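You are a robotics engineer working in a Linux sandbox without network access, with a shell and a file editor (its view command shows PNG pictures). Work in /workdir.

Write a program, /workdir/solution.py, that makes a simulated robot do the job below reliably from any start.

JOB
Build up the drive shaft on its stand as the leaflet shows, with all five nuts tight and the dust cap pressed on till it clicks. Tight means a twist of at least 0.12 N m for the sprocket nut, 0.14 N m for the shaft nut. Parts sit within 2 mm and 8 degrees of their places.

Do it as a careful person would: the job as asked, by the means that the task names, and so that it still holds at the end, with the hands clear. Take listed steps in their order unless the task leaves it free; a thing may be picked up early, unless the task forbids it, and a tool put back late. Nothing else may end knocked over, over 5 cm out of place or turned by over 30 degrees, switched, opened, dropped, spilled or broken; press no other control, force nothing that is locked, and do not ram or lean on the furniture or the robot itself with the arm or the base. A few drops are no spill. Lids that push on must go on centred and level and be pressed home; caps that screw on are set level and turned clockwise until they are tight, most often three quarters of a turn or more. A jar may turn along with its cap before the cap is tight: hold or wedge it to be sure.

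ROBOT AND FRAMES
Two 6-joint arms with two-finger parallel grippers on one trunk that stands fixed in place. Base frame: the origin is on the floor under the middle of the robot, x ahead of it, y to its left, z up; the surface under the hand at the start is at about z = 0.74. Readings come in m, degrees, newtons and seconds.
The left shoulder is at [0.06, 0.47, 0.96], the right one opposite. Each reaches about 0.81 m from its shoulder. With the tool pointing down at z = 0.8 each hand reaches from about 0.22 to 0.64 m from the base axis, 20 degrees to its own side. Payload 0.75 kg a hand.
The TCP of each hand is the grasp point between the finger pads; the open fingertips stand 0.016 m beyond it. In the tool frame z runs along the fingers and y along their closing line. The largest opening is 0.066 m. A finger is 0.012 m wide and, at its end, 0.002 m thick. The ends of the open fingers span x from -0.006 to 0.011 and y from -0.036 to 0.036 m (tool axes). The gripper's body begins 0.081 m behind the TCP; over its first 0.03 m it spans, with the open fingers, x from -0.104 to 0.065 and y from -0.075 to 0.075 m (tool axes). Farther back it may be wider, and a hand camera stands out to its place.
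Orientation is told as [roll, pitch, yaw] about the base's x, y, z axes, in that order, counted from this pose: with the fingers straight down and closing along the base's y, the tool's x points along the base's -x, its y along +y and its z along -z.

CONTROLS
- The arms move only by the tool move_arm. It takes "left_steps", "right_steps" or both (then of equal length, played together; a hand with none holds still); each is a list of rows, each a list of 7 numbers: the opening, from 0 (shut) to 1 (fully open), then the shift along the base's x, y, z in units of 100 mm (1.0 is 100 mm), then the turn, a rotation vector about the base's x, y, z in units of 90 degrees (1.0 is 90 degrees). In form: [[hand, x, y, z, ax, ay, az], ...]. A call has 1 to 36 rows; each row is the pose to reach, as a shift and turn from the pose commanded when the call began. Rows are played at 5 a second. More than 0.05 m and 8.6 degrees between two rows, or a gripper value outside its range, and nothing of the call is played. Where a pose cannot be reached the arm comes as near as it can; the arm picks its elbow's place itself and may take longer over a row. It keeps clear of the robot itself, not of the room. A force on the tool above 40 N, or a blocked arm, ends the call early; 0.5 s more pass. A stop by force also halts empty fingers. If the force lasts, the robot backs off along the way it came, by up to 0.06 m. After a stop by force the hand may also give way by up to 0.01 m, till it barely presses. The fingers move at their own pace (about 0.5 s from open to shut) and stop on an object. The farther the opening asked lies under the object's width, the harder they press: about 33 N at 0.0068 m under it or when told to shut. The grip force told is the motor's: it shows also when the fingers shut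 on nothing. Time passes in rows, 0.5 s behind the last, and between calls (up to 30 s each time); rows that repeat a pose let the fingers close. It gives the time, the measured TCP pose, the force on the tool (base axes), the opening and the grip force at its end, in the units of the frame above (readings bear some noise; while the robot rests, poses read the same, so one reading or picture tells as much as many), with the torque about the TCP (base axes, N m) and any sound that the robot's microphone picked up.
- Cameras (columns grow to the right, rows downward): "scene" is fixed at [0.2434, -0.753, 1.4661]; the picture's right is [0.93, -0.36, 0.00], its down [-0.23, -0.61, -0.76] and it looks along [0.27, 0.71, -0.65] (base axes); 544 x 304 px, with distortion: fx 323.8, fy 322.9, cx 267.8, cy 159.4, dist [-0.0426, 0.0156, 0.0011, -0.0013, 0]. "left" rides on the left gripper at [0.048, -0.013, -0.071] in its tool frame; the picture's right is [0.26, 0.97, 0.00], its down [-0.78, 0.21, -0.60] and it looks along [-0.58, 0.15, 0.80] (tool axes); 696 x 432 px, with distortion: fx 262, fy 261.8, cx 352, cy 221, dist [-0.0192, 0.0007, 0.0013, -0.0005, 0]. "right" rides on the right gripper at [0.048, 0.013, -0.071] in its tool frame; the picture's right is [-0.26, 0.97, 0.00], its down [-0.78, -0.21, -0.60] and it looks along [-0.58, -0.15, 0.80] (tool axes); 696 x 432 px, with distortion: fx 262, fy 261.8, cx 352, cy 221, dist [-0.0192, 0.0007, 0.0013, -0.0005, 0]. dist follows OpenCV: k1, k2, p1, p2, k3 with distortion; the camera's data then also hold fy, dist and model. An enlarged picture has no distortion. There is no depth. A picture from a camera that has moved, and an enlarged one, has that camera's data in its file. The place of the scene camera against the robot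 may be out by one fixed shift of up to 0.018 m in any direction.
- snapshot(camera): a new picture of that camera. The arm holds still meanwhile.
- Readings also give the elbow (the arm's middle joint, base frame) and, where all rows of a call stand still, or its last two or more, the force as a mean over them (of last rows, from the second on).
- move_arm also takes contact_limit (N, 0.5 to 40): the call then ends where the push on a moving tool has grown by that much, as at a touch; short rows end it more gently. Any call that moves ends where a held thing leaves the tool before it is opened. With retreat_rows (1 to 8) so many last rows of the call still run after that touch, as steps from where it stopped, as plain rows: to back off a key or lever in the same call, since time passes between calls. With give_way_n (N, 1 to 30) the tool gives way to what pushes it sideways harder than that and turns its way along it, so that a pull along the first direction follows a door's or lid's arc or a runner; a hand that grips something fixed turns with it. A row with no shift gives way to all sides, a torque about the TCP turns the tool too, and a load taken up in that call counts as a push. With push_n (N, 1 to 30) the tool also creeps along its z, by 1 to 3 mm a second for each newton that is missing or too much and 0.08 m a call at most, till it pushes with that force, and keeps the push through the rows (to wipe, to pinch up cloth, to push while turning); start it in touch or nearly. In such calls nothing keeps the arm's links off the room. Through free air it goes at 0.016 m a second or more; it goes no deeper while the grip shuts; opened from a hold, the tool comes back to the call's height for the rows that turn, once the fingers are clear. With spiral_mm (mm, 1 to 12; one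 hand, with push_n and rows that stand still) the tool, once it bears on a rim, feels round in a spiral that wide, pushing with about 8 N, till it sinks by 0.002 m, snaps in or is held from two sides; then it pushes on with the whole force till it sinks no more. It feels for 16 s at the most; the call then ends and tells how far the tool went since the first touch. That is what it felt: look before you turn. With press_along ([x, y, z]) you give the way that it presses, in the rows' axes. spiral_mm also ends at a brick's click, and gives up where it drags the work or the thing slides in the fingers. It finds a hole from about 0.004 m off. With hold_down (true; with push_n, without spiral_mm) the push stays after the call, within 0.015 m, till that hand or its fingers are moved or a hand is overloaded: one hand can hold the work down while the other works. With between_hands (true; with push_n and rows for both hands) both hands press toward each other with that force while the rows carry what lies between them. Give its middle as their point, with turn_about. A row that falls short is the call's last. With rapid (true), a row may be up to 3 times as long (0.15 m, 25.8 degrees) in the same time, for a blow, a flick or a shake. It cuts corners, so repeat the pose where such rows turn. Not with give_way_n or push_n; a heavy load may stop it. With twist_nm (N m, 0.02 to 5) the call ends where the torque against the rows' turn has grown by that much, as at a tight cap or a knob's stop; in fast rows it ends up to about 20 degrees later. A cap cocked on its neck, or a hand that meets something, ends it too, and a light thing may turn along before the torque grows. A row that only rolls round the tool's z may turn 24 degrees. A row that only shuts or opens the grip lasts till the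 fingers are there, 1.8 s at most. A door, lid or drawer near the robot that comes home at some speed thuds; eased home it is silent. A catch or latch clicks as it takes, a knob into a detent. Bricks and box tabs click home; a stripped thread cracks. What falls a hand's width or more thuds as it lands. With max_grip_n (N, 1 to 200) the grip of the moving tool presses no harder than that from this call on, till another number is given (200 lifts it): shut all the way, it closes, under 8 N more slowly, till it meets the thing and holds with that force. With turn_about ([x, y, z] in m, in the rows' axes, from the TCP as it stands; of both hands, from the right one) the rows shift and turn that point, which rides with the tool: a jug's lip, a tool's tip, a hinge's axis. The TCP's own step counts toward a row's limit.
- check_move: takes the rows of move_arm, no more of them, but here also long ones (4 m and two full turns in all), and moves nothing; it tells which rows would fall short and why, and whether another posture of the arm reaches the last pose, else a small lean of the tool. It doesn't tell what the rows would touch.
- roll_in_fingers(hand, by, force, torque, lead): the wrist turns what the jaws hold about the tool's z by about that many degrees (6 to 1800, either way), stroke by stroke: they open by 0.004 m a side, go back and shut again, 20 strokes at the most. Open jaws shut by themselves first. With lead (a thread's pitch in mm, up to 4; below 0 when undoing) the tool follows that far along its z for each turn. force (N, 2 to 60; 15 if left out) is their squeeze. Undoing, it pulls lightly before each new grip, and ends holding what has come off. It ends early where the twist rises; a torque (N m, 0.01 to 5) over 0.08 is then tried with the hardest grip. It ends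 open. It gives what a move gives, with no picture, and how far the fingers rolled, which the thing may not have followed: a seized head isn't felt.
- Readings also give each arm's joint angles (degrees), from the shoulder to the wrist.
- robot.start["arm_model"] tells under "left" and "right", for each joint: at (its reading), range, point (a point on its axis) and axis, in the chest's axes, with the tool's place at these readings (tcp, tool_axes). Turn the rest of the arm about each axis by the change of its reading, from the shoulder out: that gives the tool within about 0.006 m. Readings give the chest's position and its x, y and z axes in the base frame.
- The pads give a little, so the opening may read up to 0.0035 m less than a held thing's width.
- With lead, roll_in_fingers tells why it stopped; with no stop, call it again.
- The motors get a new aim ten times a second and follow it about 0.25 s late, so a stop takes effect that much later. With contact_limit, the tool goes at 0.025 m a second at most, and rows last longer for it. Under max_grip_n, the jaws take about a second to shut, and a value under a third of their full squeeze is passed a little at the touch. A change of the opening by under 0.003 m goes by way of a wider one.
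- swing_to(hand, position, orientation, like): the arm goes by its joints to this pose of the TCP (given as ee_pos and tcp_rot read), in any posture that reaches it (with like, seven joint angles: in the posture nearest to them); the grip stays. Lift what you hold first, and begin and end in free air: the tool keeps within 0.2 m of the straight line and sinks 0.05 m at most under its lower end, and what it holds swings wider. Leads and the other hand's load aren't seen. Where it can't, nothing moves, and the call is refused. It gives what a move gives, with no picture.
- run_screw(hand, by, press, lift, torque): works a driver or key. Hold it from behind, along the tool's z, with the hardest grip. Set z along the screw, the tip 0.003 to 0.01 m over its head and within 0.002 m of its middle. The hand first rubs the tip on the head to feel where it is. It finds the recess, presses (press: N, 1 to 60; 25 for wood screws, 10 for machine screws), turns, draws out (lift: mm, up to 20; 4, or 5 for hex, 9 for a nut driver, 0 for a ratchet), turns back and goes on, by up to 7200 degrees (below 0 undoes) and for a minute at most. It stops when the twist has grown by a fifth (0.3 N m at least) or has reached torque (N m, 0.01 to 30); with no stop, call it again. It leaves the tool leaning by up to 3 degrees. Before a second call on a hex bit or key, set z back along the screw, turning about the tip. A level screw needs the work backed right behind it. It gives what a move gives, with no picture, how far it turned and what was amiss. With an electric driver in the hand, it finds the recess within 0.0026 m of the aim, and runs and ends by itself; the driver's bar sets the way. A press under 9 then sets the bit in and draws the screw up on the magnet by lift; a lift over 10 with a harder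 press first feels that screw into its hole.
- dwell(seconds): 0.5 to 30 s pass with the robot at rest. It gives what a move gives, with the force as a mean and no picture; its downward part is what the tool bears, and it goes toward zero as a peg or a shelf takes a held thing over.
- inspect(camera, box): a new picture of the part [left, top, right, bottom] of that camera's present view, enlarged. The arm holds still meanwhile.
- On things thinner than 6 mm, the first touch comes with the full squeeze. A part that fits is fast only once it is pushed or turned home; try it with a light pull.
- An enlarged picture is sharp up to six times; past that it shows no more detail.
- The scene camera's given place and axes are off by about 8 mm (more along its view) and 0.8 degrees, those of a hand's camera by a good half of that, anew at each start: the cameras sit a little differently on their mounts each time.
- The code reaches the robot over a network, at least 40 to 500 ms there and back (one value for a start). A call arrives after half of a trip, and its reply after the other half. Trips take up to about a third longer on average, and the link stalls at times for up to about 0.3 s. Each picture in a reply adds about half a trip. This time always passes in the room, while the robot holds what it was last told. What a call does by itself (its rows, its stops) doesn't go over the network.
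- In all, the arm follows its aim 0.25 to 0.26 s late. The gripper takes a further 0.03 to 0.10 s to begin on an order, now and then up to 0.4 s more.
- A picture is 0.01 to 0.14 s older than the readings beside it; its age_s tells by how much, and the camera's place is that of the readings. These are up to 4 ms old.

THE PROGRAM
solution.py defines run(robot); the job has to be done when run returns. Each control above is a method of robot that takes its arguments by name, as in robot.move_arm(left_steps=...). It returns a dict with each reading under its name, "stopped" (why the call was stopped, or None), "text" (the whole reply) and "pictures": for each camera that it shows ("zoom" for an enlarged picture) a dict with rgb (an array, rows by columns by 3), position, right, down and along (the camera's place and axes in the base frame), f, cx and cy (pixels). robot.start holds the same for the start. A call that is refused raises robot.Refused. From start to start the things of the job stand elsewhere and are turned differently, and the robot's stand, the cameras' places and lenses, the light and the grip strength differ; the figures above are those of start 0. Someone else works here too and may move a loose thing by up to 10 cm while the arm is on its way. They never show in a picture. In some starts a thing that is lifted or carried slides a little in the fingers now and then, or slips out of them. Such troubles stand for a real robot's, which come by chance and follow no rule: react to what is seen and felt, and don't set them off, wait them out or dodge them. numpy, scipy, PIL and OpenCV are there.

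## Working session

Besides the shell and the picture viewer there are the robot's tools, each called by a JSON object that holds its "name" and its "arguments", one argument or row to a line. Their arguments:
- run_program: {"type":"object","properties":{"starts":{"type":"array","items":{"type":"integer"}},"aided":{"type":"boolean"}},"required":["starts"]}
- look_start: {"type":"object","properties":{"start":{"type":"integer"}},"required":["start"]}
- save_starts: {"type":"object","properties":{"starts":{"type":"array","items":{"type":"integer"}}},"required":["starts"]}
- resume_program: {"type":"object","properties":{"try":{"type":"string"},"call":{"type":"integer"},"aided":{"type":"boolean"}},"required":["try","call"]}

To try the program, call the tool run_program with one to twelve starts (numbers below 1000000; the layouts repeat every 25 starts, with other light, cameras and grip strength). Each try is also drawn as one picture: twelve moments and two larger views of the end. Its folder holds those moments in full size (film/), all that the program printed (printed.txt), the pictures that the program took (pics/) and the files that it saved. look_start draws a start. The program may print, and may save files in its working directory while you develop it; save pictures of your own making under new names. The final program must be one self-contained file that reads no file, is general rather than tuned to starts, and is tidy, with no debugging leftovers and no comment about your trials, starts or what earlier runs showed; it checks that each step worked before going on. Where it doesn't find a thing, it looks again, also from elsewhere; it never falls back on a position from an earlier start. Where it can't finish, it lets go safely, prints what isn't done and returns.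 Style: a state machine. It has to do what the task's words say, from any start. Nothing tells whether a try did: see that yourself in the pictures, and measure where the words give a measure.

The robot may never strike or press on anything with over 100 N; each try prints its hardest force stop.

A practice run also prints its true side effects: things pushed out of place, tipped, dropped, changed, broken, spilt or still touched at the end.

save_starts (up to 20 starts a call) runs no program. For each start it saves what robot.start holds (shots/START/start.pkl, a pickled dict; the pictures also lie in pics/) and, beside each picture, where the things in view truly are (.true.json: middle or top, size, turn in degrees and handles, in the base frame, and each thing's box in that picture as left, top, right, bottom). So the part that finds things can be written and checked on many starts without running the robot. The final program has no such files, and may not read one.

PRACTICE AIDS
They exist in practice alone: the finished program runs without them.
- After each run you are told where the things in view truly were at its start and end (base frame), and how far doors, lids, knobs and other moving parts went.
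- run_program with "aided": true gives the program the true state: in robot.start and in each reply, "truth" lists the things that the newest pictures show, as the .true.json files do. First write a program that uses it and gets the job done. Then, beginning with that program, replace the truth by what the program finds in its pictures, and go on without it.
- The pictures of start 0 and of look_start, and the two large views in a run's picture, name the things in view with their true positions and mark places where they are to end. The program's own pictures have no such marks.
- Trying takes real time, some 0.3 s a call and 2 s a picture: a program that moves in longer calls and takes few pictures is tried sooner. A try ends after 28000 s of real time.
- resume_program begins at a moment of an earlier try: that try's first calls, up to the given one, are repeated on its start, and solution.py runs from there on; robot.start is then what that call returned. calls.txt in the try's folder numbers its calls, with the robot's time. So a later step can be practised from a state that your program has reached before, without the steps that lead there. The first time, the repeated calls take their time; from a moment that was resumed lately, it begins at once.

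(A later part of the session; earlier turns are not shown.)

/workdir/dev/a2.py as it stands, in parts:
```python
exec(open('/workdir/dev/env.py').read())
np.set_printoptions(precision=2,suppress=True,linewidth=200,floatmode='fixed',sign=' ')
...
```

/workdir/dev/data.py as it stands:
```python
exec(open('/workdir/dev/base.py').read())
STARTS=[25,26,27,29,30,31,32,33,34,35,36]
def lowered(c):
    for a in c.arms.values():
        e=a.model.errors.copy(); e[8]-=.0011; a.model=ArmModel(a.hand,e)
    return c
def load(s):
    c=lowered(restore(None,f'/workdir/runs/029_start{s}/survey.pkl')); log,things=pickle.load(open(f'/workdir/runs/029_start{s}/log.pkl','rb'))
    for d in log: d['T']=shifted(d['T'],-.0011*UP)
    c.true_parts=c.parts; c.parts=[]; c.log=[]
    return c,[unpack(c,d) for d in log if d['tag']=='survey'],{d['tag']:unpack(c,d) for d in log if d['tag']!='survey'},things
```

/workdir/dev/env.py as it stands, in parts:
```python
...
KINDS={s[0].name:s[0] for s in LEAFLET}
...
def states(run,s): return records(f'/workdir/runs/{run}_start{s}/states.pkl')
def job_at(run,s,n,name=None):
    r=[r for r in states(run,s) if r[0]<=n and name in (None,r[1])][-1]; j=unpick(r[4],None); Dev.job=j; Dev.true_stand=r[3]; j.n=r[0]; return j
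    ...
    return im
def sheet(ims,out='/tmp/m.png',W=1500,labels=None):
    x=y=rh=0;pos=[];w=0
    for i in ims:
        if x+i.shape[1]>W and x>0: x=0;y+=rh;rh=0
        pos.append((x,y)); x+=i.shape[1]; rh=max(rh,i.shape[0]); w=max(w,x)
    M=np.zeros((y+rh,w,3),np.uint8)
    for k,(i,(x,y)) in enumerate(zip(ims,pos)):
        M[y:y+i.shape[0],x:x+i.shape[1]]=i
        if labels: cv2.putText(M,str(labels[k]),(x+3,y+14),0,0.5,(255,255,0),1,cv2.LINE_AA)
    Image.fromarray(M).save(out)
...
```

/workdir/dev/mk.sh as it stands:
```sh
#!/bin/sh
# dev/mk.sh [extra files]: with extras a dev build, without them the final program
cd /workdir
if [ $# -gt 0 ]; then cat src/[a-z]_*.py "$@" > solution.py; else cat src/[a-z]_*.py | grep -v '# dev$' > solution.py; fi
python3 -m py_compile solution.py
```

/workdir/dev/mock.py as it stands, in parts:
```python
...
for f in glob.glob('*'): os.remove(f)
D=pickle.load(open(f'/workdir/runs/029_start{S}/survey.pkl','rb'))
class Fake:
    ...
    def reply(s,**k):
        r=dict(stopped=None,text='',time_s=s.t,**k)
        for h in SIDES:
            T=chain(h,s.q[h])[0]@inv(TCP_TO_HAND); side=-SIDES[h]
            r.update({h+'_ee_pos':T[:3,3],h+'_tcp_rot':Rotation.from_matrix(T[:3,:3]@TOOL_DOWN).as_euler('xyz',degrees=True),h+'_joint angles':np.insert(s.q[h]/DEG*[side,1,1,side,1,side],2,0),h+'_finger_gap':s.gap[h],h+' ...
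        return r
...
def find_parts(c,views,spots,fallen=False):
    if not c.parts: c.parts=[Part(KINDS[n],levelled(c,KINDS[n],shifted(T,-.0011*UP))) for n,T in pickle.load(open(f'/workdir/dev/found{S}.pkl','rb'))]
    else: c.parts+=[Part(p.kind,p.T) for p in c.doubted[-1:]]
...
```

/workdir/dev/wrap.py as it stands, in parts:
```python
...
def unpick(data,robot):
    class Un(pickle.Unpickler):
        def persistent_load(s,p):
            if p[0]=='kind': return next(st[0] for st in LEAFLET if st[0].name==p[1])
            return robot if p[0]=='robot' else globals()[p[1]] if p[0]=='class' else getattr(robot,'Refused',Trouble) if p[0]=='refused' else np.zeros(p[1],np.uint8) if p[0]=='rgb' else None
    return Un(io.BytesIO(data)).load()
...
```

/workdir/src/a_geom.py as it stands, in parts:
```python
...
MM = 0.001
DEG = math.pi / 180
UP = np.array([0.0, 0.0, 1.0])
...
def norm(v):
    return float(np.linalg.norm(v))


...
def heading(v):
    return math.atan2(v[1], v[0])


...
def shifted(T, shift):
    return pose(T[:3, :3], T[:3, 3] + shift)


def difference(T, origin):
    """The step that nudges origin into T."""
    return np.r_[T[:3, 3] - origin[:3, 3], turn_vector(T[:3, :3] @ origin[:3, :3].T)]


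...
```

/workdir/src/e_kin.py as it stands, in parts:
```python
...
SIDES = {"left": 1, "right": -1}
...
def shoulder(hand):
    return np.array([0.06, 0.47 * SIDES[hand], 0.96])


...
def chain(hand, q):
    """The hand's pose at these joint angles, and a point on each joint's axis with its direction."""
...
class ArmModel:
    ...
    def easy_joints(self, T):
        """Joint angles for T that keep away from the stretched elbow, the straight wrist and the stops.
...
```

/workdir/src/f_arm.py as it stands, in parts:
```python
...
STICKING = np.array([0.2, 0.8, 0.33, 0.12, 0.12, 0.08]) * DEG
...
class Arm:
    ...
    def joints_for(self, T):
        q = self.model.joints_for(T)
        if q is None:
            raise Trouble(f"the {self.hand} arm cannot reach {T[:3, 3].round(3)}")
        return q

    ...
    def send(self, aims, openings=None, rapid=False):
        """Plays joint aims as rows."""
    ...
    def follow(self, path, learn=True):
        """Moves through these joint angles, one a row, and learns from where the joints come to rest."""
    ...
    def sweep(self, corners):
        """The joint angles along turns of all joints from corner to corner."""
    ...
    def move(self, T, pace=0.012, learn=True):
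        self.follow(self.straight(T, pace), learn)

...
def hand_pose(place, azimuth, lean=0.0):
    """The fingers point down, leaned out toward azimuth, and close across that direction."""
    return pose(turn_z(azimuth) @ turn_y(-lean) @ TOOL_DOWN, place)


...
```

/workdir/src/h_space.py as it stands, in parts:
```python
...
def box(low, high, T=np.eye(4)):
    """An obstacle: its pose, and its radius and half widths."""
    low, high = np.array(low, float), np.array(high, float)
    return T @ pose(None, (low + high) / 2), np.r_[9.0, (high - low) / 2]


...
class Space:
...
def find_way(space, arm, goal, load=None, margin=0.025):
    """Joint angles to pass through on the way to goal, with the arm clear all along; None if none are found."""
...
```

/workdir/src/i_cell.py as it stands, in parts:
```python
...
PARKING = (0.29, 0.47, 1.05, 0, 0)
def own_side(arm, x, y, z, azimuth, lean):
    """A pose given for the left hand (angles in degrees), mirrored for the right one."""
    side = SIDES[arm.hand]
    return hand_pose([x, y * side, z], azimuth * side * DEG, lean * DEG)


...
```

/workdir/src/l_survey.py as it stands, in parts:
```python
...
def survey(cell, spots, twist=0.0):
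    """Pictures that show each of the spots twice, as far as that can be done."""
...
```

```bash
cd /workdir; cat dev/t9.py | head -40; cat > /tmp/d1.py <<'E'
exec(open('/workdir/dev/env.py').read())
rows=[]
for S in [25,26,27,29,30,31,32,33,34,35,36]:
    D=pickle.load(open(f'/workdir/runs/029_start{S}/survey.pkl','rb')); st=D['stand'][:3,3]
    for n,T in pickle.load(open(f'/workdir/dev/found{S}.pkl','rb')):
        c=(T@KINDS[n].middle)[:3,3]; d=min(norm((c-shoulder(h))[:2]) for h in SIDES)
        rows.append((d,S,n,c,c-st,math.acos(T[2,2])/DEG))
for r in sorted(rows,key=lambda r:-r[0])[:16]: print('%.3f'%r[0],r[1],r[2],(r[3]*1e3).round(),(r[4][:2]*1e3).round(),round(r[5]))
import matplotlib; matplotlib.use('Agg'); import matplotlib.pyplot as plt
fig,ax=plt.subplots(1,2,figsize=(13,5))
for k in (0,1):
    for r in rows: p=r[3+k]; ax[k].add_patch(plt.Circle((p[1],p[0]),KINDS[r[2]].radius/4,color='r' if 8<r[5]<60 else 'g' if r[5]>60 else 'b'))
    ax[k].autoscale(); ax[k].set_aspect('equal'); ax[k].grid()
plt.tight_layout(); plt.savefig('/tmp/m.png',dpi=80)
E
OMP_NUM_THREADS=1 python3 /tmp/d1.py
```

```text
exec(open('/workdir/dev/data.py').read())
def found_cell(s):
    c=lowered(restore(None,f'/workdir/runs/029_start{s}/survey.pkl'))
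    c.parts=[Part(KINDS[n],levelled(c,KINDS[n],shifted(T,-.0011*UP))) for n,T in pickle.load(open(f'/workdir/dev/found{s}.pkl','rb'))]
    for a in c.arms.values(): a.held=None; a.q=a.joints_for(own_side(a,*PARKING))
    return c
def play(c,verbose=3.5):
  t0=time.time(); ns=0
  for step in LEAFLET:
    t=time.time(); msg=''; k=step[0]; staged=0
    for n in range(7):
      seat=Seat(c,*step); cost,tk,loose,rest=plan_step(c,seat)
      if tk is None: break
      p=tk.part
      msg+=f' <{p.kind.name[-9:] if p.kind is not k else ""}{p.centre[:2]} {math.acos(min(1,p.T[2,2]))/DEG:.0f}>'
      if rest is None: break
      ns+=1; staged=1; msg+=f' staged({cost:.1f},{tk.arm.hand[0]},lean {tk.lean/DEG:.0f},{rest[:2,3].round(2)},tilt {math.acos(min(1,loose[2,2]))/DEG:.0f})'; p.T=rest
    if tk is None or rest is not None:
      p=[p for p in c.parts if p.kind is k and not p.mounted][0]; p0=p.T; msg+=f' FAIL {p.centre} {math.acos(min(1,p.T[2,2]))/DEG:.0f}'; p.T=seat.T; cost=99
    else:
      o=seat.best(tk.arm,tk.grip); H=o[1]@tk.grip; p.T=o[1]
      msg+=f' cost {cost:.1f}/{o[0]:.1f} {tk.arm.hand[0]} lean {tk.lean/DEG:.0f} facing {(heading(H[:,1])-math.pi/2)/DEG:.0f} drop {o[2]*1e3:.0f}'
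    p.mounted=True
    if k in THREADS:
      sc,S=plan_strokes(c,p,seat.final); cost=max(cost,sc-1)
      msg+=f' | strokes {sc:.1f} '+(f'{S.arm.hand[0]} lean {S.lean/DEG:.0f} span {S.span/DEG:.0f} lift {(S.lowest-seat.final)*1e3:.0f}' if S else 'FAIL')
      p.T=shifted(p.T,(seat.final-p.T[2,3])*UP)
    if cost>verbose or staged and verbose<9: print(f'  {k.name[:12]:12s}{time.time()-t:4.0f}s',msg,flush=True)
  print('  total',round(time.time()-t0),'s, staged',ns,flush=True)
def moved(c,x,y):
  S=pose(None,[x,y,MAT_TOP]); D=S@inv(c.stand.T); c.stand.T=c.board=S
  for p in c.parts: p.T=D@p.T
  for a in c.arms.values(): a.model=ArmModel(a.hand); a.q=a.joints_for(own_side(a,*PARKING))
if __name__=='__main__':
 for arg in sys.argv[1:]:
  s,*at=arg.split(','); c=found_cell(int(s))
  if at: moved(c,*map(float,at))
  print('start',s,c.stand.T[:3,3],flush=True); play(c,9 if at else 3.5)
0.723 30 red disc hub [641.  39. 760.] [139.  25.] 15
0.718 30 sprocket nut [659. -74. 748.] [157. -88.] 90
0.715 26 sprocket nut [646.  62. 751.] [143. -51.] 1
0.711 36 red disc hub [651.  75. 760.] [139.  62.] 15
0.709 34 blue sprocket hub [646. -69. 761.] [144. -83.] 11
0.697 29 clamp plate [637. -80. 752.] [137. -41.] 28
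0.697 31 red disc hub [648.  96. 759.] [147.  86.] 13
0.692 26 blue sprocket hub [610. -51. 763.] [ 107. -163.] 0
0.691 34 long spacer [609.  51. 761.] [107.  38.] 2
0.687 32 long spacer [708. 243. 752.] [159. 179.] 87
0.686 33 blue sprocket hub [601. -49. 763.] [  49. -156.] 0
0.686 27 short spacer [612.  64. 757.] [112.  54.] 0
0.672 33 short spacer [647. 143. 758.] [94. 36.] 1
0.661 26 ball bearing [647. 165. 752.] [144.  53.] 20
0.660 32 blue sprocket hub [600. -90. 763.] [  51. -155.] 0
0.660 25 clamp plate [642. 159. 755.] [134. 143.] 28Traceback (most recent call last):
  File "/tmp/d1.py", line 9, in <module>
    import matplotlib; matplotlib.use('Agg'); import matplotlib.pyplot as plt
    ^^^^^^^^^^^^^^^^^
ModuleNotFoundError: No module named 'matplotlib'
```

```bash
cd /workdir; cat > /tmp/d2.py <<'E'
exec(open('/workdir/dev/env.py').read())
for s in (50,52,56,57,58,59):
    R=[r for r in states('030',s) if r[1] in('mount','screw')]
    L=np.array([unpick(r[4],None).cell.arms['left'].lead/DEG for r in R[::max(1,len(R)//14)]])
    print(s,'half j2',' '.join('%.2f'%x for x in (L[:,1,1]-L[:,0,1])/2)); print('   half j3',' '.join('%.2f'%x for x in (L[:,1,2]-L[:,0,2])/2))
    print('   mid  j2',' '.join('%.2f'%x for x in L[:,:,1].mean(1)))
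j=job_at('030',58,474,'screw'); print(j.cell.arms['left'].lead/DEG*10)
E
OMP_NUM_THREADS=1 python3 /tmp/d2.py; head -3 runs/030_start58/calls.txt; ls runs/030_start58 | grep -v '^o_'
```

```text
50 half j2 0.80 0.80 0.85 0.85 0.85 0.85 0.85 0.85 0.85 0.85 0.85 0.85 0.95 0.98 0.98 0.98 0.98 0.98 0.98 0.98 0.98 0.98 0.89 1.00 1.00 0.98 0.98
   half j3 0.37 0.37 0.49 0.49 0.49 0.45 0.45 0.45 0.45 0.48 0.48 0.48 0.47 0.48 0.48 0.48 0.48 0.48 0.48 0.48 0.48 0.49 0.50 0.49 0.49 0.50 0.50
   mid  j2 -1.16 -1.75 -0.94 -1.08 -1.11 -0.80 -1.13 -0.99 -1.28 -1.09 -0.76 -1.02 -0.71 -0.57 0.33 0.33 0.33 0.33 0.33 -0.68 -1.17 -0.45 -0.59 -0.34 -0.97 -0.41 -0.41
52 half j2 0.80 0.80 0.80 0.83 0.83 0.88 0.90 0.92 0.84 0.84 0.84 1.01 1.01 1.01 1.01 1.01 1.01 1.01 1.01 0.98 0.98 0.98 0.98 0.98 0.98
   half j3 0.33 0.33 0.33 0.33 0.32 0.32 0.32 0.47 0.26 0.30 0.30 0.40 0.40 0.40 0.40 0.40 0.40 0.40 0.40 0.23 0.23 0.23 0.23 0.23 0.23
   mid  j2 0.43 0.43 0.43 -1.09 -1.26 -1.55 -0.56 -1.01 -0.66 -0.75 -1.24 -0.83 0.40 0.40 0.40 0.40 0.40 0.40 0.40 0.75 0.75 0.56 0.56 0.62 0.74
56 half j2 0.80 0.89 0.91 0.91 0.92 0.88 0.85 0.85 0.91 0.91 0.91 0.91 0.91 0.91 0.91 0.96 0.96 0.97 0.97 0.98 0.98 0.98 0.98 1.02 1.02 1.02 1.02
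   half j3 0.33 0.49 0.50 0.49 0.46 0.46 0.48 0.50 0.43 0.50 0.50 0.50 0.50 0.50 0.50 0.50 0.50 0.50 0.50 0.46 0.46 0.46 0.46 0.30 0.30 0.30 0.30
   mid  j2 0.16 -0.40 -1.07 -1.00 -0.42 -0.67 -0.54 -0.61 -0.06 -0.29 0.56 0.56 0.56 0.56 0.56 0.64 0.64 0.42 0.42 0.54 0.81 0.81 0.81 0.93 0.93 0.93 0.72
57 half j2 0.80 0.92 0.94 0.94 0.98 0.98 0.74 0.74 0.74 0.74 0.74 0.74 0.74 0.74 0.78 0.78 0.87 0.87 0.87 0.87 0.87 0.87 1.13
   half j3 0.31 0.39 0.49 0.28 0.49 0.49 0.20 0.20 0.20 0.20 0.20 0.20 0.20 0.30 0.49 0.49 0.41 0.41 0.41 0.41 0.41 0.41 0.49
   mid  j2 -1.71 -1.10 -1.29 -1.18 -1.26 -1.15 -0.95 -0.98 -0.99 -0.82 0.68 0.68 0.68 -0.77 -0.86 -1.05 -0.36 0.69 0.69 -0.32 -1.11 -0.90 3.93
58 half j2 0.80 0.80 0.80 0.80 0.80 0.79 0.79 0.78 0.82 0.83 0.83 0.91 0.87 0.84 0.81 0.81
   half j3 0.47 0.30 0.28 0.28 0.28 0.28 0.24 0.37 0.41 0.23 0.25 0.25 0.41 0.26 0.35 0.35
   mid  j2 -1.38 -0.93 -0.80 -0.79 -0.85 -1.23 -1.37 -1.31 -0.87 -0.71 -0.98 -0.93 -1.15 -0.72 -0.95 -1.38
59 half j2 0.80 0.84 0.84 0.84 0.84 0.84 0.86 1.01 1.01 1.01 1.01 1.01 0.83 0.83 0.83 0.83 0.83 0.87 0.87 0.87 0.87
   half j3 0.33 0.30 0.30 0.30 0.37 0.37 0.23 0.49 0.49 0.49 0.49 0.49 0.20 0.20 0.20 0.20 0.20 0.35 0.35 0.35 0.35
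   mid  j2 -0.22 -1.06 -1.52 -0.61 -0.52 -0.28 -0.86 -0.55 1.05 1.05 1.05 1.05 -0.26 -1.35 0.01 0.42 0.42 0.32 0.32 0.32 0.32
[[ -5.9 -21.9  -1.1   6.2  -7.7  -7.1]
 [ -0.7  -5.8   5.8   8.6  -5.3  -5.5]]
1 2.0 s move_arm
2 3.2 s move_arm
3 3.3 s inspect
calls.txt
film
film.png
log.txt
pics
printed.txt
solution.py
states.pkl
views.pkl
```

```bash
cd /workdir; for r in $(ls runs | sed 's/_start.*//' | sort -u); do d=$(ls -d runs/${r}_start* | head -1); echo "$r n=$(ls -d runs/${r}_start* | wc -l) $(wc -l < $d/calls.txt 2>/dev/null) $(cd $d; ls *.pkl *.npy *.json 2>/dev/null | head -3 | tr '\n' ' ')"; done | tr '\n' ';'; echo; ls dev; du -sh runs; df -h /workdir | tail -1
```

```text
002 n=1  ;003 n=1 5 ;004 n=1 16 ;005 n=1 56 ;006 n=1 41 ;007 n=1 106 ;008 n=3 158 log.pkl ;009 n=2 198 log.pkl ;010 n=1 51 ;011 n=1 101 log.pkl ;012 n=2 4 ;013 n=1 136 log.pkl ;014 n=1 101 log.pkl ;015 n=3 46 log.pkl ;016 n=1 34 cal.pkl ;017 n=1 61 s23.pkl ;018 n=2 142 cal.pkl s28.pkl s40.pkl ;019 n=1 193 s108.pkl s120.pkl s86.pkl ;020 n=1 242 s132.pkl s139.pkl ;021 n=1 260 n1.pkl ;022 n=1 319 n2.pkl ;023 n=1 418 n3.pkl ;024 n=1 273 ;025 n=1 353 cap.pkl e0.pkl e1.pkl ;026 n=1 369 e3.pkl ;027 n=1 357 e4.pkl ;028 n=1 369 c0.pkl ;029 n=12 97 cal.pkl log.pkl survey.pkl ;030 n=10 733 states.pkl views.pkl ;
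a1.py
a2.py
base.py
base0.py
calib.py
crop.py
data.py
ed.py
env.py
found25.pkl
found26.pkl
found27.pkl
found29.pkl
found30.pkl
found31.pkl
found32.pkl
found33.pkl
found34.pkl
found35.pkl
found36.pkl
gcal.py
lab.py
lg.sh
m7.py
mk.sh
mock.py
mon.sh
plot.py
t1.py
t10.py
t11.py
t12.py
t13.py
t14.py
t15.py
t9.py
tools.py
truthparts.py
wrap.py
x1.py
x10.py
x11.py
x12.py
x13.py
x14.py
x15.py
x16.py
x2.py
x3.py
x4.py
x5.py
x6.py
x7.py
x8.py
x9.py
1.8G	runs
/dev/vda        252G  3.2G   78G   4% /bash: runs/002_start1/calls.txt: No such file or directory
```

```bash
cd /workdir; cat > dev/x17.py <<'E'

import pickle
def note(*a): pass
def run(robot):
    rng=np.random.default_rng(int(abs(robot.start['left_ee_pos'][0])*1e4)); log=[]
    arm=Arm(robot,'left'); send=arm.send
    def spy(aims,*a,**k):
        q0,a0=arm.q.copy(),arm.aim.copy(); send(aims,*a,**k)
        log.append(dict(tag=tag,q0=q0,a0=a0,aims=np.array(aims),q=arm.q.copy(),way=arm.way.copy(),t=arm.reply['time_s'],f=arm.force,tq=arm.torque))
    arm.send=spy; tag='park'
    arm.follow(arm.sweep([arm.joints_for(own_side(arm,*PARKING))]))
    n=0
    while n<13:
        far=rng.random()<.5
        p=np.array([rng.uniform(.45,.55),rng.uniform(-.04,.15),rng.uniform(1.01,1.03)] if far else [rng.uniform(.27,.4),rng.uniform(0,.35),rng.uniform(.89,.95)])
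        T=hand_pose(p,heading(p-shoulder('left'))+rng.uniform(-25,25)*DEG,rng.uniform(25,50)*DEG)
        if any(arm.model.easy_joints(x) is None for x in (T,shifted(T,-.05*UP))): continue
        if find_way(Space([box([.43,-.2,0],[.9,.25,.94]),box([-1,-1,0],[1,1,.8])]),arm,arm.joints_for(T)) is None: continue
        way=find_way(Space([box([.43,-.2,0],[.9,.25,.94]),box([-1,-1,0],[1,1,.8])]),arm,arm.joints_for(T))
        n+=1; tag='travel'; arm.follow(arm.sweep(way))
        arm.lead=arm.lead.mean(0)+np.array([-STICKING,STICKING])
        for k,dz in enumerate((16,10,10)):
            tag='down%d'%k; T=shifted(T,-dz*MM*UP); arm.move(T,.007)
            arm.lead=arm.lead.mean(0)+np.array([-STICKING,STICKING])
        for k in range(3):
            tag='small'; T=shifted(T,rng.normal(size=3)*2*MM); arm.move(T)
            arm.lead=arm.lead.mean(0)+np.array([-STICKING,STICKING])
        tag='still'; arm.send([arm.aim]*2)
        tag='up'; arm.move(shifted(T,35*MM*UP))
    pickle.dump(log,open('log.pkl','wb'))
E
dev/mk.sh dev/x17.py
```

```text
(no output)
```

{"name": "run_program", "arguments": {
  "starts": [75,76,77,78,79,80]
}}

```text
start 75: the program ran to its end; ended at 162 s after 118 calls; force stops 0; side effects: none; picture: runs/031_start75/film.png
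truly, at the start (base frame, m): ball bearing middle [0.277, 0.015, 0.752], turned 47.0 degrees; short spacer middle [0.377, 0.263, 0.757], turned -17.0 degrees; red disc hub middle [0.377, -0.018, 0.762], turned 9.0 degrees; brake disc middle [0.543, 0.387, 0.756], turned 122.0 degrees; clamp plate middle [0.635, 0.153, 0.755], turned -107.0 degrees; long spacer middle [0.393, 0.385, 0.756], turned 50.0 degrees; ball bearing middle [0.285, 0.303, 0.755], turned -113.0 degrees; short spacer middle [0.434, 0.325, 0.757], turned 99.0 degrees; blue sprocket hub middle [0.55, -0.144, 0.762], turned -71.0 degrees; chain sprocket middle [0.629, -0.291, 0.758], turned 164.0 degrees; shaft washer middle [0.34, -0.159, 0.76], turned -99.0 degrees; sprocket nut middle [0.277, -0.254, 0.752], turned -132.0 degrees; sprocket nut middle [0.295, 0.082, 0.763], turned 171.0 degrees; sprocket nut middle [0.507, -0.248, 0.763], turned 159.0 degrees; sprocket nut middle [0.413, -0.396, 0.752], turned -13.0 degrees; shaft nut middle [0.386, 0.086, 0.756], turned 10.0 degrees
truly, at the end (base frame, m): ball bearing middle [0.277, 0.015, 0.752], turned 47.0 degrees; short spacer middle [0.377, 0.263, 0.757], turned -17.0 degrees; red disc hub middle [0.377, -0.018, 0.762], turned 9.0 degrees; brake disc middle [0.543, 0.387, 0.756], turned 122.0 degrees; clamp plate middle [0.635, 0.153, 0.755], turned -107.0 degrees; long spacer middle [0.393, 0.385, 0.756], turned 50.0 degrees; ball bearing middle [0.285, 0.303, 0.755], turned -113.0 degrees; short spacer middle [0.434, 0.325, 0.757], turned 99.0 degrees; blue sprocket hub middle [0.55, -0.144, 0.762], turned -71.0 degrees; chain sprocket middle [0.629, -0.291, 0.758], turned 164.0 degrees; shaft washer middle [0.34, -0.159, 0.76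], turned -99.0 degrees; sprocket nut middle [0.277, -0.254, 0.752], turned -132.0 degrees; sprocket nut middle [0.295, 0.082, 0.763], turned 171.0 degrees; sprocket nut middle [0.507, -0.248, 0.763], turned 159.0 degrees; sprocket nut middle [0.413, -0.396, 0.752], turned -13.0 degrees; shaft nut middle [0.386, 0.086, 0.756], turned 10.0 degrees

start 76: the program ran to its end; ended at 192 s after 118 calls; force stops 0; side effects: none; picture: runs/031_start76/film.png
truly, at the start (base frame, m): ball bearing middle [0.644, 0.163, 0.752], turned 20.0 degrees; short spacer middle [0.638, 0.247, 0.752], turned -53.0 degrees; red disc hub middle [0.545, 0.261, 0.762], turned -66.0 degrees; brake disc middle [0.584, 0.44, 0.758], turned 42.0 degrees; clamp plate middle [0.283, 0.149, 0.754], turned -166.0 degrees; long spacer middle [0.319, 0.237, 0.762], turned 161.0 degrees; ball bearing middle [0.338, 0.345, 0.757], turned -149.0 degrees; short spacer middle [0.446, 0.25, 0.757], turned 123.0 degrees; blue sprocket hub middle [0.607, -0.052, 0.762], turned 102.0 degrees; chain sprocket middle [0.591, -0.239, 0.758], turned 54.0 degrees; shaft washer middle [0.34, -0.059, 0.76], turned -99.0 degrees; sprocket nut middle [0.641, 0.06, 0.752], turned 99.0 degrees; sprocket nut middle [0.379, 0.11, 0.763], turned -96.0 degrees; sprocket nut middle [0.447, -0.129, 0.763], turned -73.0 degrees; sprocket nut middle [0.389, 0.012, 0.763], turned 102.0 degrees; shaft nut middle [0.283, -0.149, 0.751], turned 35.0 degrees
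truly, at the end (base frame, m): ball bearing middle [0.644, 0.163, 0.752], turned 20.0 degrees; short spacer middle [0.638, 0.247, 0.752], turned -53.0 degrees; red disc hub middle [0.545, 0.261, 0.762], turned -66.0 degrees; brake disc middle [0.584, 0.44, 0.758], turned 42.0 degrees; clamp plate middle [0.283, 0.149, 0.754], turned -166.0 degrees; long spacer middle [0.319, 0.237, 0.762], turned 161.0 degrees; ball bearing middle [0.338, 0.345, 0.757], turned -149.0 degrees; short spacer middle [0.446, 0.25, 0.757], turned 123.0 degrees; blue sprocket hub middle [0.607, -0.052, 0.762], turned 102.0 degrees; chain sprocket middle [0.591, -0.239, 0.758], turned 54.0 degrees; shaft washer middle [0.34, -0.059, 0.76], turned -99.0 degrees; sprocket nut middle [0.641, 0.06, 0.752], turned 99.0 degrees; sprocket nut middle [0.379, 0.11, 0.763], turned -96.0 degrees; sprocket nut middle [0.447, -0.129, 0.763], turned -73.0 degrees; sprocket nut middle [0.389, 0.012, 0.763], turned 102.0 degrees; shaft nut middle [0.283, -0.149, 0.751], turned 35.0 degrees

start 77: the program ran to its end; ended at 176 s after 118 calls; force stops 0; side effects: none; picture: runs/031_start77/film.png
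truly, at the start (base frame, m): ball bearing middle [0.281, 0.154, 0.753], turned -143.0 degrees; short spacer middle [0.611, 0.065, 0.757], turned 123.0 degrees; red disc hub middle [0.59, 0.148, 0.762], turned 83.0 degrees; brake disc middle [0.547, 0.379, 0.757], turned 125.0 degrees; clamp plate middle [0.332, 0.284, 0.757], turned -93.0 degrees; long spacer middle [0.297, 0.343, 0.762], turned 65.0 degrees; ball bearing middle [0.374, 0.417, 0.746], turned 141.0 degrees; short spacer middle [0.268, -0.098, 0.746], turned 169.0 degrees; blue sprocket hub middle [0.44, -0.404, 0.751], turned 92.0 degrees; chain sprocket middle [0.614, -0.33, 0.758], turned -3.0 degrees; shaft washer middle [0.34, -0.159, 0.76], turned -99.0 degrees; sprocket nut middle [0.356, 0.168, 0.763], turned 82.0 degrees; sprocket nut middle [0.493, -0.302, 0.763], turned 141.0 degrees; sprocket nut middle [0.423, -0.314, 0.763], turned 128.0 degrees; sprocket nut middle [0.321, -0.327, 0.763], turned -95.0 degrees; shaft nut middle [0.592, -0.234, 0.756], turned -105.0 degrees
truly, at the end (base frame, m): ball bearing middle [0.281, 0.154, 0.753], turned -143.0 degrees; short spacer middle [0.611, 0.065, 0.757], turned 123.0 degrees; red disc hub middle [0.59, 0.148, 0.762], turned 83.0 degrees; brake disc middle [0.547, 0.379, 0.757], turned 125.0 degrees; clamp plate middle [0.332, 0.284, 0.757], turned -93.0 degrees; long spacer middle [0.297, 0.343, 0.762], turned 65.0 degrees; ball bearing middle [0.374, 0.417, 0.746], turned 141.0 degrees; short spacer middle [0.268, -0.098, 0.746], turned 169.0 degrees; blue sprocket hub middle [0.44, -0.404, 0.751], turned 92.0 degrees; chain sprocket middle [0.614, -0.33, 0.758], turned -3.0 degrees; shaft washer middle [0.34, -0.159, 0.76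], turned -99.0 degrees; sprocket nut middle [0.356, 0.168, 0.763], turned 82.0 degrees; sprocket nut middle [0.493, -0.302, 0.763], turned 141.0 degrees; sprocket nut middle [0.423, -0.314, 0.763], turned 128.0 degrees; sprocket nut middle [0.321, -0.327, 0.763], turned -95.0 degrees; shaft nut middle [0.592, -0.234, 0.756], turned -105.0 degrees

start 78: the program ran to its end; ended at 185 s after 118 calls; force stops 0; side effects: none; picture: runs/031_start78/film.png
truly, at the start (base frame, m): ball bearing middle [0.34, 0.106, 0.757], turned -123.0 degrees; short spacer middle [0.267, 0.177, 0.746], turned -111.0 degrees; red disc hub middle [0.424, 0.114, 0.762], turned 92.0 degrees; brake disc middle [0.564, 0.19, 0.758], turned -26.0 degrees; clamp plate middle [0.637, 0.013, 0.754], turned 74.0 degrees; long spacer middle [0.276, 0.066, 0.751], turned -83.0 degrees; ball bearing middle [0.391, 0.224, 0.757], turned 86.0 degrees; short spacer middle [0.341, 0.296, 0.757], turned -13.0 degrees; blue sprocket hub middle [0.308, -0.093, 0.762], turned 18.0 degrees; chain sprocket middle [0.571, -0.32, 0.758], turned 165.0 degrees; shaft washer middle [0.34, -0.209, 0.76], turned -99.0 degrees; sprocket nut middle [0.391, -0.421, 0.749], turned 85.0 degrees; sprocket nut middle [0.391, -0.273, 0.763], turned 64.0 degrees; sprocket nut middle [0.45, -0.354, 0.763], turned -30.0 degrees; sprocket nut middle [0.266, -0.369, 0.749], turned -2.0 degrees; shaft nut middle [0.265, -0.283, 0.745], turned 116.0 degrees
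truly, at the end (base frame, m): ball bearing middle [0.34, 0.106, 0.757], turned -123.0 degrees; short spacer middle [0.267, 0.177, 0.746], turned -111.0 degrees; red disc hub middle [0.424, 0.114, 0.762], turned 92.0 degrees; brake disc middle [0.564, 0.19, 0.758], turned -26.0 degrees; clamp plate middle [0.637, 0.013, 0.754], turned 74.0 degrees; long spacer middle [0.276, 0.066, 0.751], turned -83.0 degrees; ball bearing middle [0.391, 0.224, 0.757], turned 86.0 degrees; short spacer middle [0.341, 0.296, 0.757], turned -13.0 degrees; blue sprocket hub middle [0.308, -0.093, 0.762], turned 18.0 degrees; chain sprocket middle [0.571, -0.32, 0.758], turned 165.0 degrees; shaft washer middle [0.34, -0.209, 0.76], turned -99.0 degrees; sprocket nut middle [0.391, -0.421, 0.749], turned 85.0 degrees; sprocket nut middle [0.391, -0.273, 0.763], turned 64.0 degrees; sprocket nut middle [0.45, -0.354, 0.763], turned -30.0 degrees; sprocket nut middle [0.266, -0.369, 0.749], turned -2.0 degrees; shaft nut middle [0.265, -0.283, 0.745], turned 116.0 degrees

start 79: the program ran to its end; ended at 183 s after 118 calls; force stops 0; side effects: none; picture: runs/031_start79/film.png
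truly, at the start (base frame, m): ball bearing middle [0.425, 0.11, 0.757], turned 180.0 degrees; short spacer middle [0.384, -0.152, 0.757], turned -42.0 degrees; red disc hub middle [0.629, 0.172, 0.762], turned -169.0 degrees; brake disc middle [0.599, 0.306, 0.758], turned -24.0 degrees; clamp plate middle [0.635, -0.081, 0.755], turned -114.0 degrees; long spacer middle [0.413, 0.342, 0.753], turned 178.0 degrees; ball bearing middle [0.282, 0.27, 0.754], turned -94.0 degrees; short spacer middle [0.334, -0.035, 0.757], turned 72.0 degrees; blue sprocket hub middle [0.536, -0.21, 0.762], turned -172.0 degrees; chain sprocket middle [0.522, -0.373, 0.758], turned -29.0 degrees; shaft washer middle [0.34, -0.209, 0.76], turned -99.0 degrees; sprocket nut middle [0.336, -0.136, 0.763], turned 94.0 degrees; sprocket nut middle [0.488, 0.062, 0.763], turned 174.0 degrees; sprocket nut middle [0.277, -0.052, 0.752], turned 140.0 degrees; sprocket nut middle [0.275, -0.148, 0.752], turned -73.0 degrees; shaft nut middle [0.279, -0.186, 0.745], turned 117.0 degrees
truly, at the end (base frame, m): ball bearing middle [0.425, 0.11, 0.757], turned 180.0 degrees; short spacer middle [0.384, -0.152, 0.757], turned -42.0 degrees; red disc hub middle [0.629, 0.172, 0.762], turned -169.0 degrees; brake disc middle [0.599, 0.306, 0.758], turned -24.0 degrees; clamp plate middle [0.635, -0.081, 0.755], turned -114.0 degrees; long spacer middle [0.413, 0.342, 0.753], turned 178.0 degrees; ball bearing middle [0.282, 0.27, 0.754], turned -94.0 degrees; short spacer middle [0.334, -0.035, 0.757], turned 72.0 degrees; blue sprocket hub middle [0.536, -0.21, 0.762], turned -172.0 degrees; chain sprocket middle [0.522, -0.373, 0.758], turned -29.0 degrees; shaft washer middle [0.34,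 -0.209, 0.76], turned -99.0 degrees; sprocket nut middle [0.336, -0.136, 0.763], turned 94.0 degrees; sprocket nut middle [0.488, 0.062, 0.763], turned 174.0 degrees; sprocket nut middle [0.277, -0.052, 0.752], turned 140.0 degrees; sprocket nut middle [0.275, -0.148, 0.752], turned -73.0 degrees; shaft nut middle [0.279, -0.186, 0.745], turned 117.0 degrees

start 80: the program ran to its end; ended at 187 s after 118 calls; force stops 0; side effects: none; picture: runs/031_start80/film.png
truly, at the start (base frame, m): ball bearing middle [0.274, 0.183, 0.752], turned 79.0 degrees; short spacer middle [0.394, 0.369, 0.757], turned -158.0 degrees; red disc hub middle [0.638, 0.035, 0.76], turned -67.0 degrees; brake disc middle [0.562, 0.317, 0.758], turned 157.0 degrees; clamp plate middle [0.379, 0.075, 0.757], turned 26.0 degrees; long spacer middle [0.366, 0.159, 0.762], turned 150.0 degrees; ball bearing middle [0.312, 0.292, 0.757], turned -159.0 degrees; short spacer middle [0.478, 0.172, 0.757], turned 85.0 degrees; blue sprocket hub middle [0.55, -0.144, 0.762], turned -71.0 degrees; chain sprocket middle [0.599, -0.313, 0.758], turned -166.0 degrees; shaft washer middle [0.34, -0.159, 0.76], turned -99.0 degrees; sprocket nut middle [0.298, -0.022, 0.763], turned 148.0 degrees; sprocket nut middle [0.654, -0.078, 0.749], turned 174.0 degrees; sprocket nut middle [0.342, -0.373, 0.752], turned -84.0 degrees; sprocket nut middle [0.436, -0.226, 0.763], turned -177.0 degrees; shaft nut middle [0.394, -0.281, 0.756], turned -172.0 degrees
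truly, at the end (base frame, m): ball bearing middle [0.274, 0.183, 0.752], turned 79.0 degrees; short spacer middle [0.394, 0.369, 0.757], turned -158.0 degrees; red disc hub middle [0.638, 0.035, 0.76], turned -67.0 degrees; brake disc middle [0.562, 0.317, 0.758], turned 157.0 degrees; clamp plate middle [0.379, 0.075, 0.757], turned 26.0 degrees; long spacer middle [0.366, 0.159, 0.762], turned 150.0 degrees; ball bearing middle [0.312, 0.292, 0.757], turned -159.0 degrees; short spacer middle [0.478, 0.172, 0.757], turned 85.0 degrees; blue sprocket hub middle [0.55, -0.144, 0.762], turned -71.0 degrees; chain sprocket middle [0.599, -0.313, 0.758], turned -166.0 degrees; shaft washer middle [0.34, -0.159, 0.76], turned -99.0 degrees; sprocket nut middle [0.298, -0.022, 0.763], turned 148.0 degrees; sprocket nut middle [0.654, -0.078, 0.749], turned 174.0 degrees; sprocket nut middle [0.342, -0.373, 0.752], turned -84.0 degrees; sprocket nut middle [0.436, -0.226, 0.763], turned -177.0 degrees; shaft nut middle [0.394, -0.281, 0.756], turned -172.0 degrees
```

```bash
cd /workdir; cat > dev/t16.py <<'E'
exec(open('/workdir/dev/env.py').read())
np.set_printoptions(precision=2,suppress=True,linewidth=200)
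logs={s:pickle.load(open(f'/workdir/runs/031_start{s}/log.pkl','rb')) for s in range(75,81)}
def levers(q):
    T,p,a=chain('left',q); down=np.array([0,0,-1.])
    pts=[p[2],p[3],p[3]+.12*T[:3,2]]
    return np.array([[np.cross(pt-p[j],down)@a[j]*(j<lim) for pt,lim in zip(pts,(2,3,6))] for j in range(6)])
if __name__=='__main__':
  for j in range(6):
    for s,L in logs.items():
        X=[];y=[];tags=[]
        for d in L[1:]:
            mv=(d['q']-d['q0'])[j]; w=d['way'][j]
            if abs(w)<1 or mv*w<0.06*DEG: continue
            lv=levers(d['q'])[j]; X.append([1,w,lv[2],(lv[0] if j==1 else 0),w*(d['tag'] in('travel',))]); y.append((d['aims'][-1]-d['q'])[j]/DEG); tags.append(d['tag'])
        X,y=np.array(X),np.array(y); c=np.linalg.solve(X.T@X+1e-4*np.eye(5),X.T@y); r=y-X@c; tags=np.array(tags)
        print('j%d'%(j+1),s,len(y),c,'sd %.3f'%r.std(),' '.join('%s %.2f'%(t,(r*X[:,1])[tags==t].mean()) for t in ('down0','down1','down2','small','up') if (tags==t).any()))
E
OMP_NUM_THREADS=1 python3 dev/t16.py
```

```text
j1 75 76 [-0.44  0.22  0.    0.   -0.12] sd 0.215 down0 0.01 down1 -0.06 down2 0.04 small -0.02 up -0.00
j1 76 68 [-9.81  0.32  0.    0.   -0.53] sd 7.437 down0 2.41 down1 0.34 down2 0.85 small -0.99 up 0.18
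j1 77 80 [-0.44  0.14  0.    0.   -0.03] sd 0.157 down0 0.03 down1 0.04 down2 -0.08 small 0.01 up -0.03
j1 78 95 [-0.37  0.12  0.    0.   -0.09] sd 0.146 down0 0.10 down1 -0.06 down2 0.02 small -0.02 up 0.02
j1 79 87 [-0.35  0.16  0.    0.   -0.17] sd 0.225 down0 0.12 down1 -0.09 down2 0.06 small -0.02 up -0.05
j1 80 89 [-0.32  0.15  0.    0.   -0.07] sd 0.120 down0 -0.01 down1 -0.04 down2 0.00 small 0.02 up -0.00
j2 75 89 [  3.41   0.96 -12.12  17.45  -0.5 ] sd 1.018 down0 -0.02 down1 -0.20 down2 -0.26 small 0.18 up -0.32
j2 76 65 [ -1.82   2.07  16.94 -93.88   0.95] sd 6.930 down0 -3.75 down1 0.62 down2 2.35 small -0.71 up 0.27
j2 77 92 [ 1.77  0.79 -2.45 -7.59 -0.03] sd 0.348 down0 0.14 down1 -0.07 down2 0.06 small -0.04 up 0.02
j2 78 95 [ 3.27  0.86 -8.    2.    0.01] sd 0.215 down0 -0.06 down1 -0.06 down2 0.04 small 0.04 up 0.01
j2 79 95 [ 2.42  0.71 -6.47  2.04 -0.  ] sd 0.236 down0 -0.02 down1 -0.01 down2 0.01 small 0.00 up 0.01
j2 80 93 [ 3.45  0.81 -9.13  4.91  0.14] sd 0.216 down0 0.08 down1 -0.03 down2 0.01 small 0.01 up -0.06
j3 75 99 [ 0.68  0.51 -3.27  0.   -0.02] sd 0.509 down0 -0.06 down1 -0.12 down2 -0.06 small 0.07 up -0.03
j3 76 74 [-25.27   2.66  87.28   0.    -2.32] sd 6.564 down0 -2.36 down1 -1.48 down2 1.80 small 1.63 up -0.80
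j3 77 94 [-1.14  0.31  4.41  0.   -0.18] sd 0.740 down0 0.16 down1 0.09 down2 -0.13 small 0.06 up -0.08
j3 78 101 [-2.11  0.47  6.16  0.   -0.04] sd 0.343 down0 0.03 down1 -0.05 down2 -0.11 small 0.10 up -0.11
j3 79 100 [-0.72  0.39  1.31  0.   -0.05] sd 0.349 down0 0.03 down1 0.00 down2 -0.08 small 0.05 up -0.06
j3 80 105 [-2.01  0.37  5.01  0.    0.14] sd 0.374 down0 -0.02 down1 0.05 down2 -0.03 small 0.03 up -0.05
j4 75 95 [ 0.8   0.16 -2.75  0.   -0.07] sd 0.951 down0 0.10 down1 -0.11 down2 -0.05 small 0.02 up 0.02
j4 76 65 [  9.32  16.45 725.58   0.    -0.09] sd 24.252 down0 -4.77 down1 5.16 down2 5.64 small 1.24 up -4.95
j4 77 93 [ 1.22  0.1  -6.66  0.    0.29] sd 1.090 down0 0.10 down1 0.17 down2 0.05 small -0.07 up 0.00
j4 78 95 [ 1.79  0.19 18.58  0.    0.36] sd 0.599 down0 0.12 down1 0.15 down2 0.09 small -0.05 up -0.06
j4 79 92 [ 0.53  0.22 10.14  0.    0.13] sd 1.363 down0 0.03 down1 0.12 down2 0.09 small 0.03 up -0.11
j4 80 86 [1.48 0.23 8.54 0.   0.13] sd 0.528 down0 0.02 down1 0.05 down2 -0.10 small 0.00 up -0.09
j5 75 102 [-0.65  0.24 13.54  0.   -0.16] sd 0.747 down0 0.07 down1 0.10 down2 -0.20 small -0.08 up -0.08
j5 76 69 [  -0.95    4.42 -197.47    0.      1.83] sd 14.486 down0 -6.14 down1 -0.22 down2 0.35 small 1.80 up -2.10
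j5 77 100 [-0.45  0.13 -1.02  0.   -0.14] sd 0.815 down0 -0.00 down1 0.08 down2 0.05 small -0.02 up -0.02
j5 78 96 [  0.22   0.17 -11.52   0.     0.2 ] sd 0.466 down0 0.01 down1 -0.00 down2 -0.03 small 0.05 up 0.01
j5 79 95 [-0.25  0.14  2.99  0.   -0.15] sd 0.529 down0 0.08 down1 -0.08 down2 -0.07 small -0.04 up 0.16
j5 80 96 [  1.02   0.27 -17.71   0.     0.13] sd 0.594 down0 -0.04 down1 0.02 down2 -0.04 small -0.02 up 0.03
j6 75 87 [-0.49  0.44 -0.    0.   -0.4 ] sd 1.663 down0 -0.28 down1 -0.50 down2 -0.42 small 0.04 up 0.30
j6 76 65 [-11.62  16.25   0.     0.    -2.8 ] sd 28.075 down0 -6.29 down1 -3.74 down2 5.59 small -0.00 up 3.11
j6 77 89 [-1.1   0.14 -0.    0.    0.66] sd 1.095 down0 0.27 down1 0.65 down2 0.20 small -0.18 up -0.26
j6 78 96 [-1.75  0.12 -0.    0.    0.43] sd 0.853 down0 0.09 down1 0.08 down2 -0.10 small -0.07 up 0.29
j6 79 98 [-0.69  0.18 -0.    0.   -0.1 ] sd 1.340 down0 -0.17 down1 0.14 down2 0.05 small 0.16 up -0.07
j6 80 94 [-1.35  0.15  0.    0.    0.14] sd 0.597 down0 -0.09 down1 -0.09 down2 -0.02 small 0.12 up -0.01
```

```bash
cd /workdir; cat > /tmp/d3.py <<'E'
exec(open('/workdir/dev/t16.py').read().split("if __name__")[0])
np.set_printoptions(precision=1,suppress=True,linewidth=200)
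L=logs[76]; n=0
for k,d in enumerate(L):
    e=(d['aims'][-1]-d['q'])/DEG
    if (np.abs(e).max()>5 or d['tag']=='travel') and n<14: n+=np.abs(e).max()>5; print(k,d['tag'],len(d['aims']),'q',d['q']/DEG,'aim-q',e,d['f'])
for s in (75,77,79):
  for k,d in enumerate(logs[s]):
    if d['tag']=='down2' and k<70: print(s,k,(d['q']/DEG).round(),difference(chain('left',d['aims'][-1])[0],chain('left',d['q'])[0])*U)
E
OMP_NUM_THREADS=1 python3 /tmp/d3.py
```

```text
1 travel 12 q [-44.   12.4  88.4  18.8  47.6 -31.9] aim-q [-0.2  0.2 -0.6  0.4 -0.  -0.4] [-4.1  4.  -1. ]
10 travel 11 q [-52.3  -3.5 129.2 -63.6  17.8  76.7] aim-q [-0.7 -0.5  0.4  0.3 -1.2 -0.3] [ 5.2 -4.2 -1.1]
19 travel 10 q [-42.4  10.1  90.9   8.9  44.5 -16.2] aim-q [-0.2  0.5 -1.4  1.   0.9 -1.1] [-4.   3.7 -2.3]
28 travel 7 q [-47.5  42.2  34.3   0.2  74.    0. ] aim-q [-2.7  1.4 -2.3 -0.3  1.   0.8] [-5.5 12.5 -2.3]
30 down1 8 q [-47.5  42.1  34.4   0.2  73.9   0. ] aim-q [-7.2 -1.4  7.7 -1.8 -7.5  3. ] [ 4.3  3.2 -1.2]
31 down2 9 q [-47.5  42.1  34.5   0.2  73.9   0. ] aim-q [ -9.4  -2.7  12.8  -2.6 -12.2   4.2] [ 4.3  2.8 -1.7]
32 small 6 q [-47.5  42.1  34.5   0.2  73.9   0. ] aim-q [-11.9  -4.5  15.6  -3.2 -14.5   5.1] [ 2.3  3.5 -1.2]
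33 small 6 q [-47.6  42.2  34.    0.1  74.3   0.3] aim-q [-14.5  -6.5  18.9  -3.6 -17.6   5.5] [ 9.3 -3.6  5.1]
34 small 6 q [-47.6  41.9  34.6  -0.   73.6   0.4] aim-q [-17.   -9.   22.2  -4.  -20.    5.9] [10.9 -5.3  6.3]
35 still 2 q [-47.6  41.9  34.6  -0.   73.6   0.4] aim-q [-17.   -9.   22.2  -4.  -20.    5.9] [10.5 -5.3  4.8]
36 up 4 q [-47.6  42.   34.4   0.   73.8   0.3] aim-q [-19.5  -9.6  14.5  -4.4 -14.1   6.3] [10.7 -4.1  4.5]
37 travel 5 q [-40.6  23.5  71.2  -7.4  53.9  14.8] aim-q [-19.4 -10.2  12.8  -5.2 -11.3   7.3] [ 7.6 -7.7  1.4]
38 down0 4 q [-41.   22.4  73.4  -8.1  52.8  16. ] aim-q [-19.7  -9.5  11.5  -5.6 -10.3   7.6] [ 6.1 -6.6  0.3]
39 down1 4 q [-41.   23.4  73.7  -7.9  52.3  16.3] aim-q [-19.3  -7.9  11.5  -6.4 -10.5   7.8] [-2.6  2.8  0.4]
40 down2 3 q [-41.1  23.8  74.6  -8.4  51.1  16.4] aim-q [-19.2  -8.1  12.2  -6.9 -11.    8.4] [-1.  -0.1  2.5]
41 small 2 q [-41.7  23.7  74.8  -8.4  50.6  16. ] aim-q [-19.3  -7.8  11.1  -7.2 -10.6   8.6] [ 1.3 -1.6  2.6]
42 small 2 q [-41.1  23.3  76.   -9.2  50.4  17. ] aim-q [-19.3  -9.6  11.8  -6.5 -10.8   8.1] [ 7.8 -6.4  0.4]
43 small 2 q [-41.3  22.4  77.2  -9.1  49.9  16.8] aim-q [-20.   -8.9  10.8  -5.6 -10.4   7.3] [ 7.6 -6.3 -0.1]
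75 4 [-35.  13.  91. -10.  36.  16.] [ 1.7  0.7 -2.   0.3 -0.2  0.7]
75 13 [ -68.   -2.  141.   90.   21. -113.] [-0.2  0.4 -5.   0.6  0.5  0.4]
75 22 [-28.  -7. 141. -83.  24. 107.] [-0.6 -0.2 -5.8  0.5 -0.1  0.5]
75 31 [-38.   6. 121. -59.  25.  80.] [ 0.1 -1.5 -5.5  0.9 -0.3  0.6]
75 40 [-54.  29.  71.  25.  39. -36.] [-1.  -2.  -1.5  0.4 -0.2 -0. ]
75 49 [-41.  38.  54. -18.  54.  30.] [-0.2 -1.7  2.5  0.2 -0.4  0.2]
75 58 [-40.  20.  84. -20.  43.  33.] [ 2.3  0.6 -1.6  0.6 -0.5  0.6]
75 67 [-38.   4. 134. -73.  20.  97.] [-0.7 -1.1 -5.1  0.8 -0.2  0.4]
77 4 [-37.  17.  85. -19.  45.  32.] [-0.6  0.6 -4.   0.7 -0.6  0.4]
77 13 [-56.  14. 119.  65.  24. -89.] [-0.7  0.2 -5.7  0.5  0.6  0.6]
77 22 [-39.  28.  68. -10.  52.  18.] [-1.4 -1.5 -5.2  0.6 -0.6  0.3]
77 31 [ -43.   -4.  145.   86.   14. -103.] [-2.   0.3 -7.6  1.   0.5  0.5]
77 40 [-56.  21.  91. -14.  46.  31.] [ 1.4 -0.5 -5.7  0.5 -1.1  0.7]
77 49 [-48.  26.  73.   1.  41.  -2.] [-1.1  0.6 -2.6  0.8 -0.6  0.4]
77 58 [-50.  21.  82.   7.  38. -11.] [ 0.8  1.6 -2.2  0.6 -0.4  0.5]
77 67 [-46.  30.  63.  -5.  59.  10.] [-2.1 -0.9 -4.4  0.4 -0.8  0.2]
79 4 [ -64.   -2.  141.   85.   25. -112.] [-1.8  0.2 -7.2  0.8  0.6  0.4]
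79 13 [-44.  10. 108.  -9.  37.  19.] [ 1.1  0.5 -4.8  0.7 -0.1  0.5]
79 22 [-50.  20.  90.  22.  23. -28.] [ 0.6  2.  -2.8  0.1  0.1  0.5]
79 31 [-58.  17. 113.  67.  25. -90.] [ 0.6 -0.2 -5.3  0.5  0.7  0.4]
79 40 [-37.  32.  60.  -2.  57.   5.] [ 1.6  1.5 -2.7  0.4 -0.3  0.1]
79 49 [ -29.    0.  142. -106.   24.  130.] [-0.1 -1.4 -6.6  0.6  0.3  0.5]
79 58 [-53.   5. 126. -12.  19.  17.] [ 0.4  0.2 -5.8  0.9 -0.4  0.5]
79 67 [-43.  -0. 122.  -9.  34.  19.] [-0.4 -0.7 -5.9  0.7 -0.1  0.1]
```

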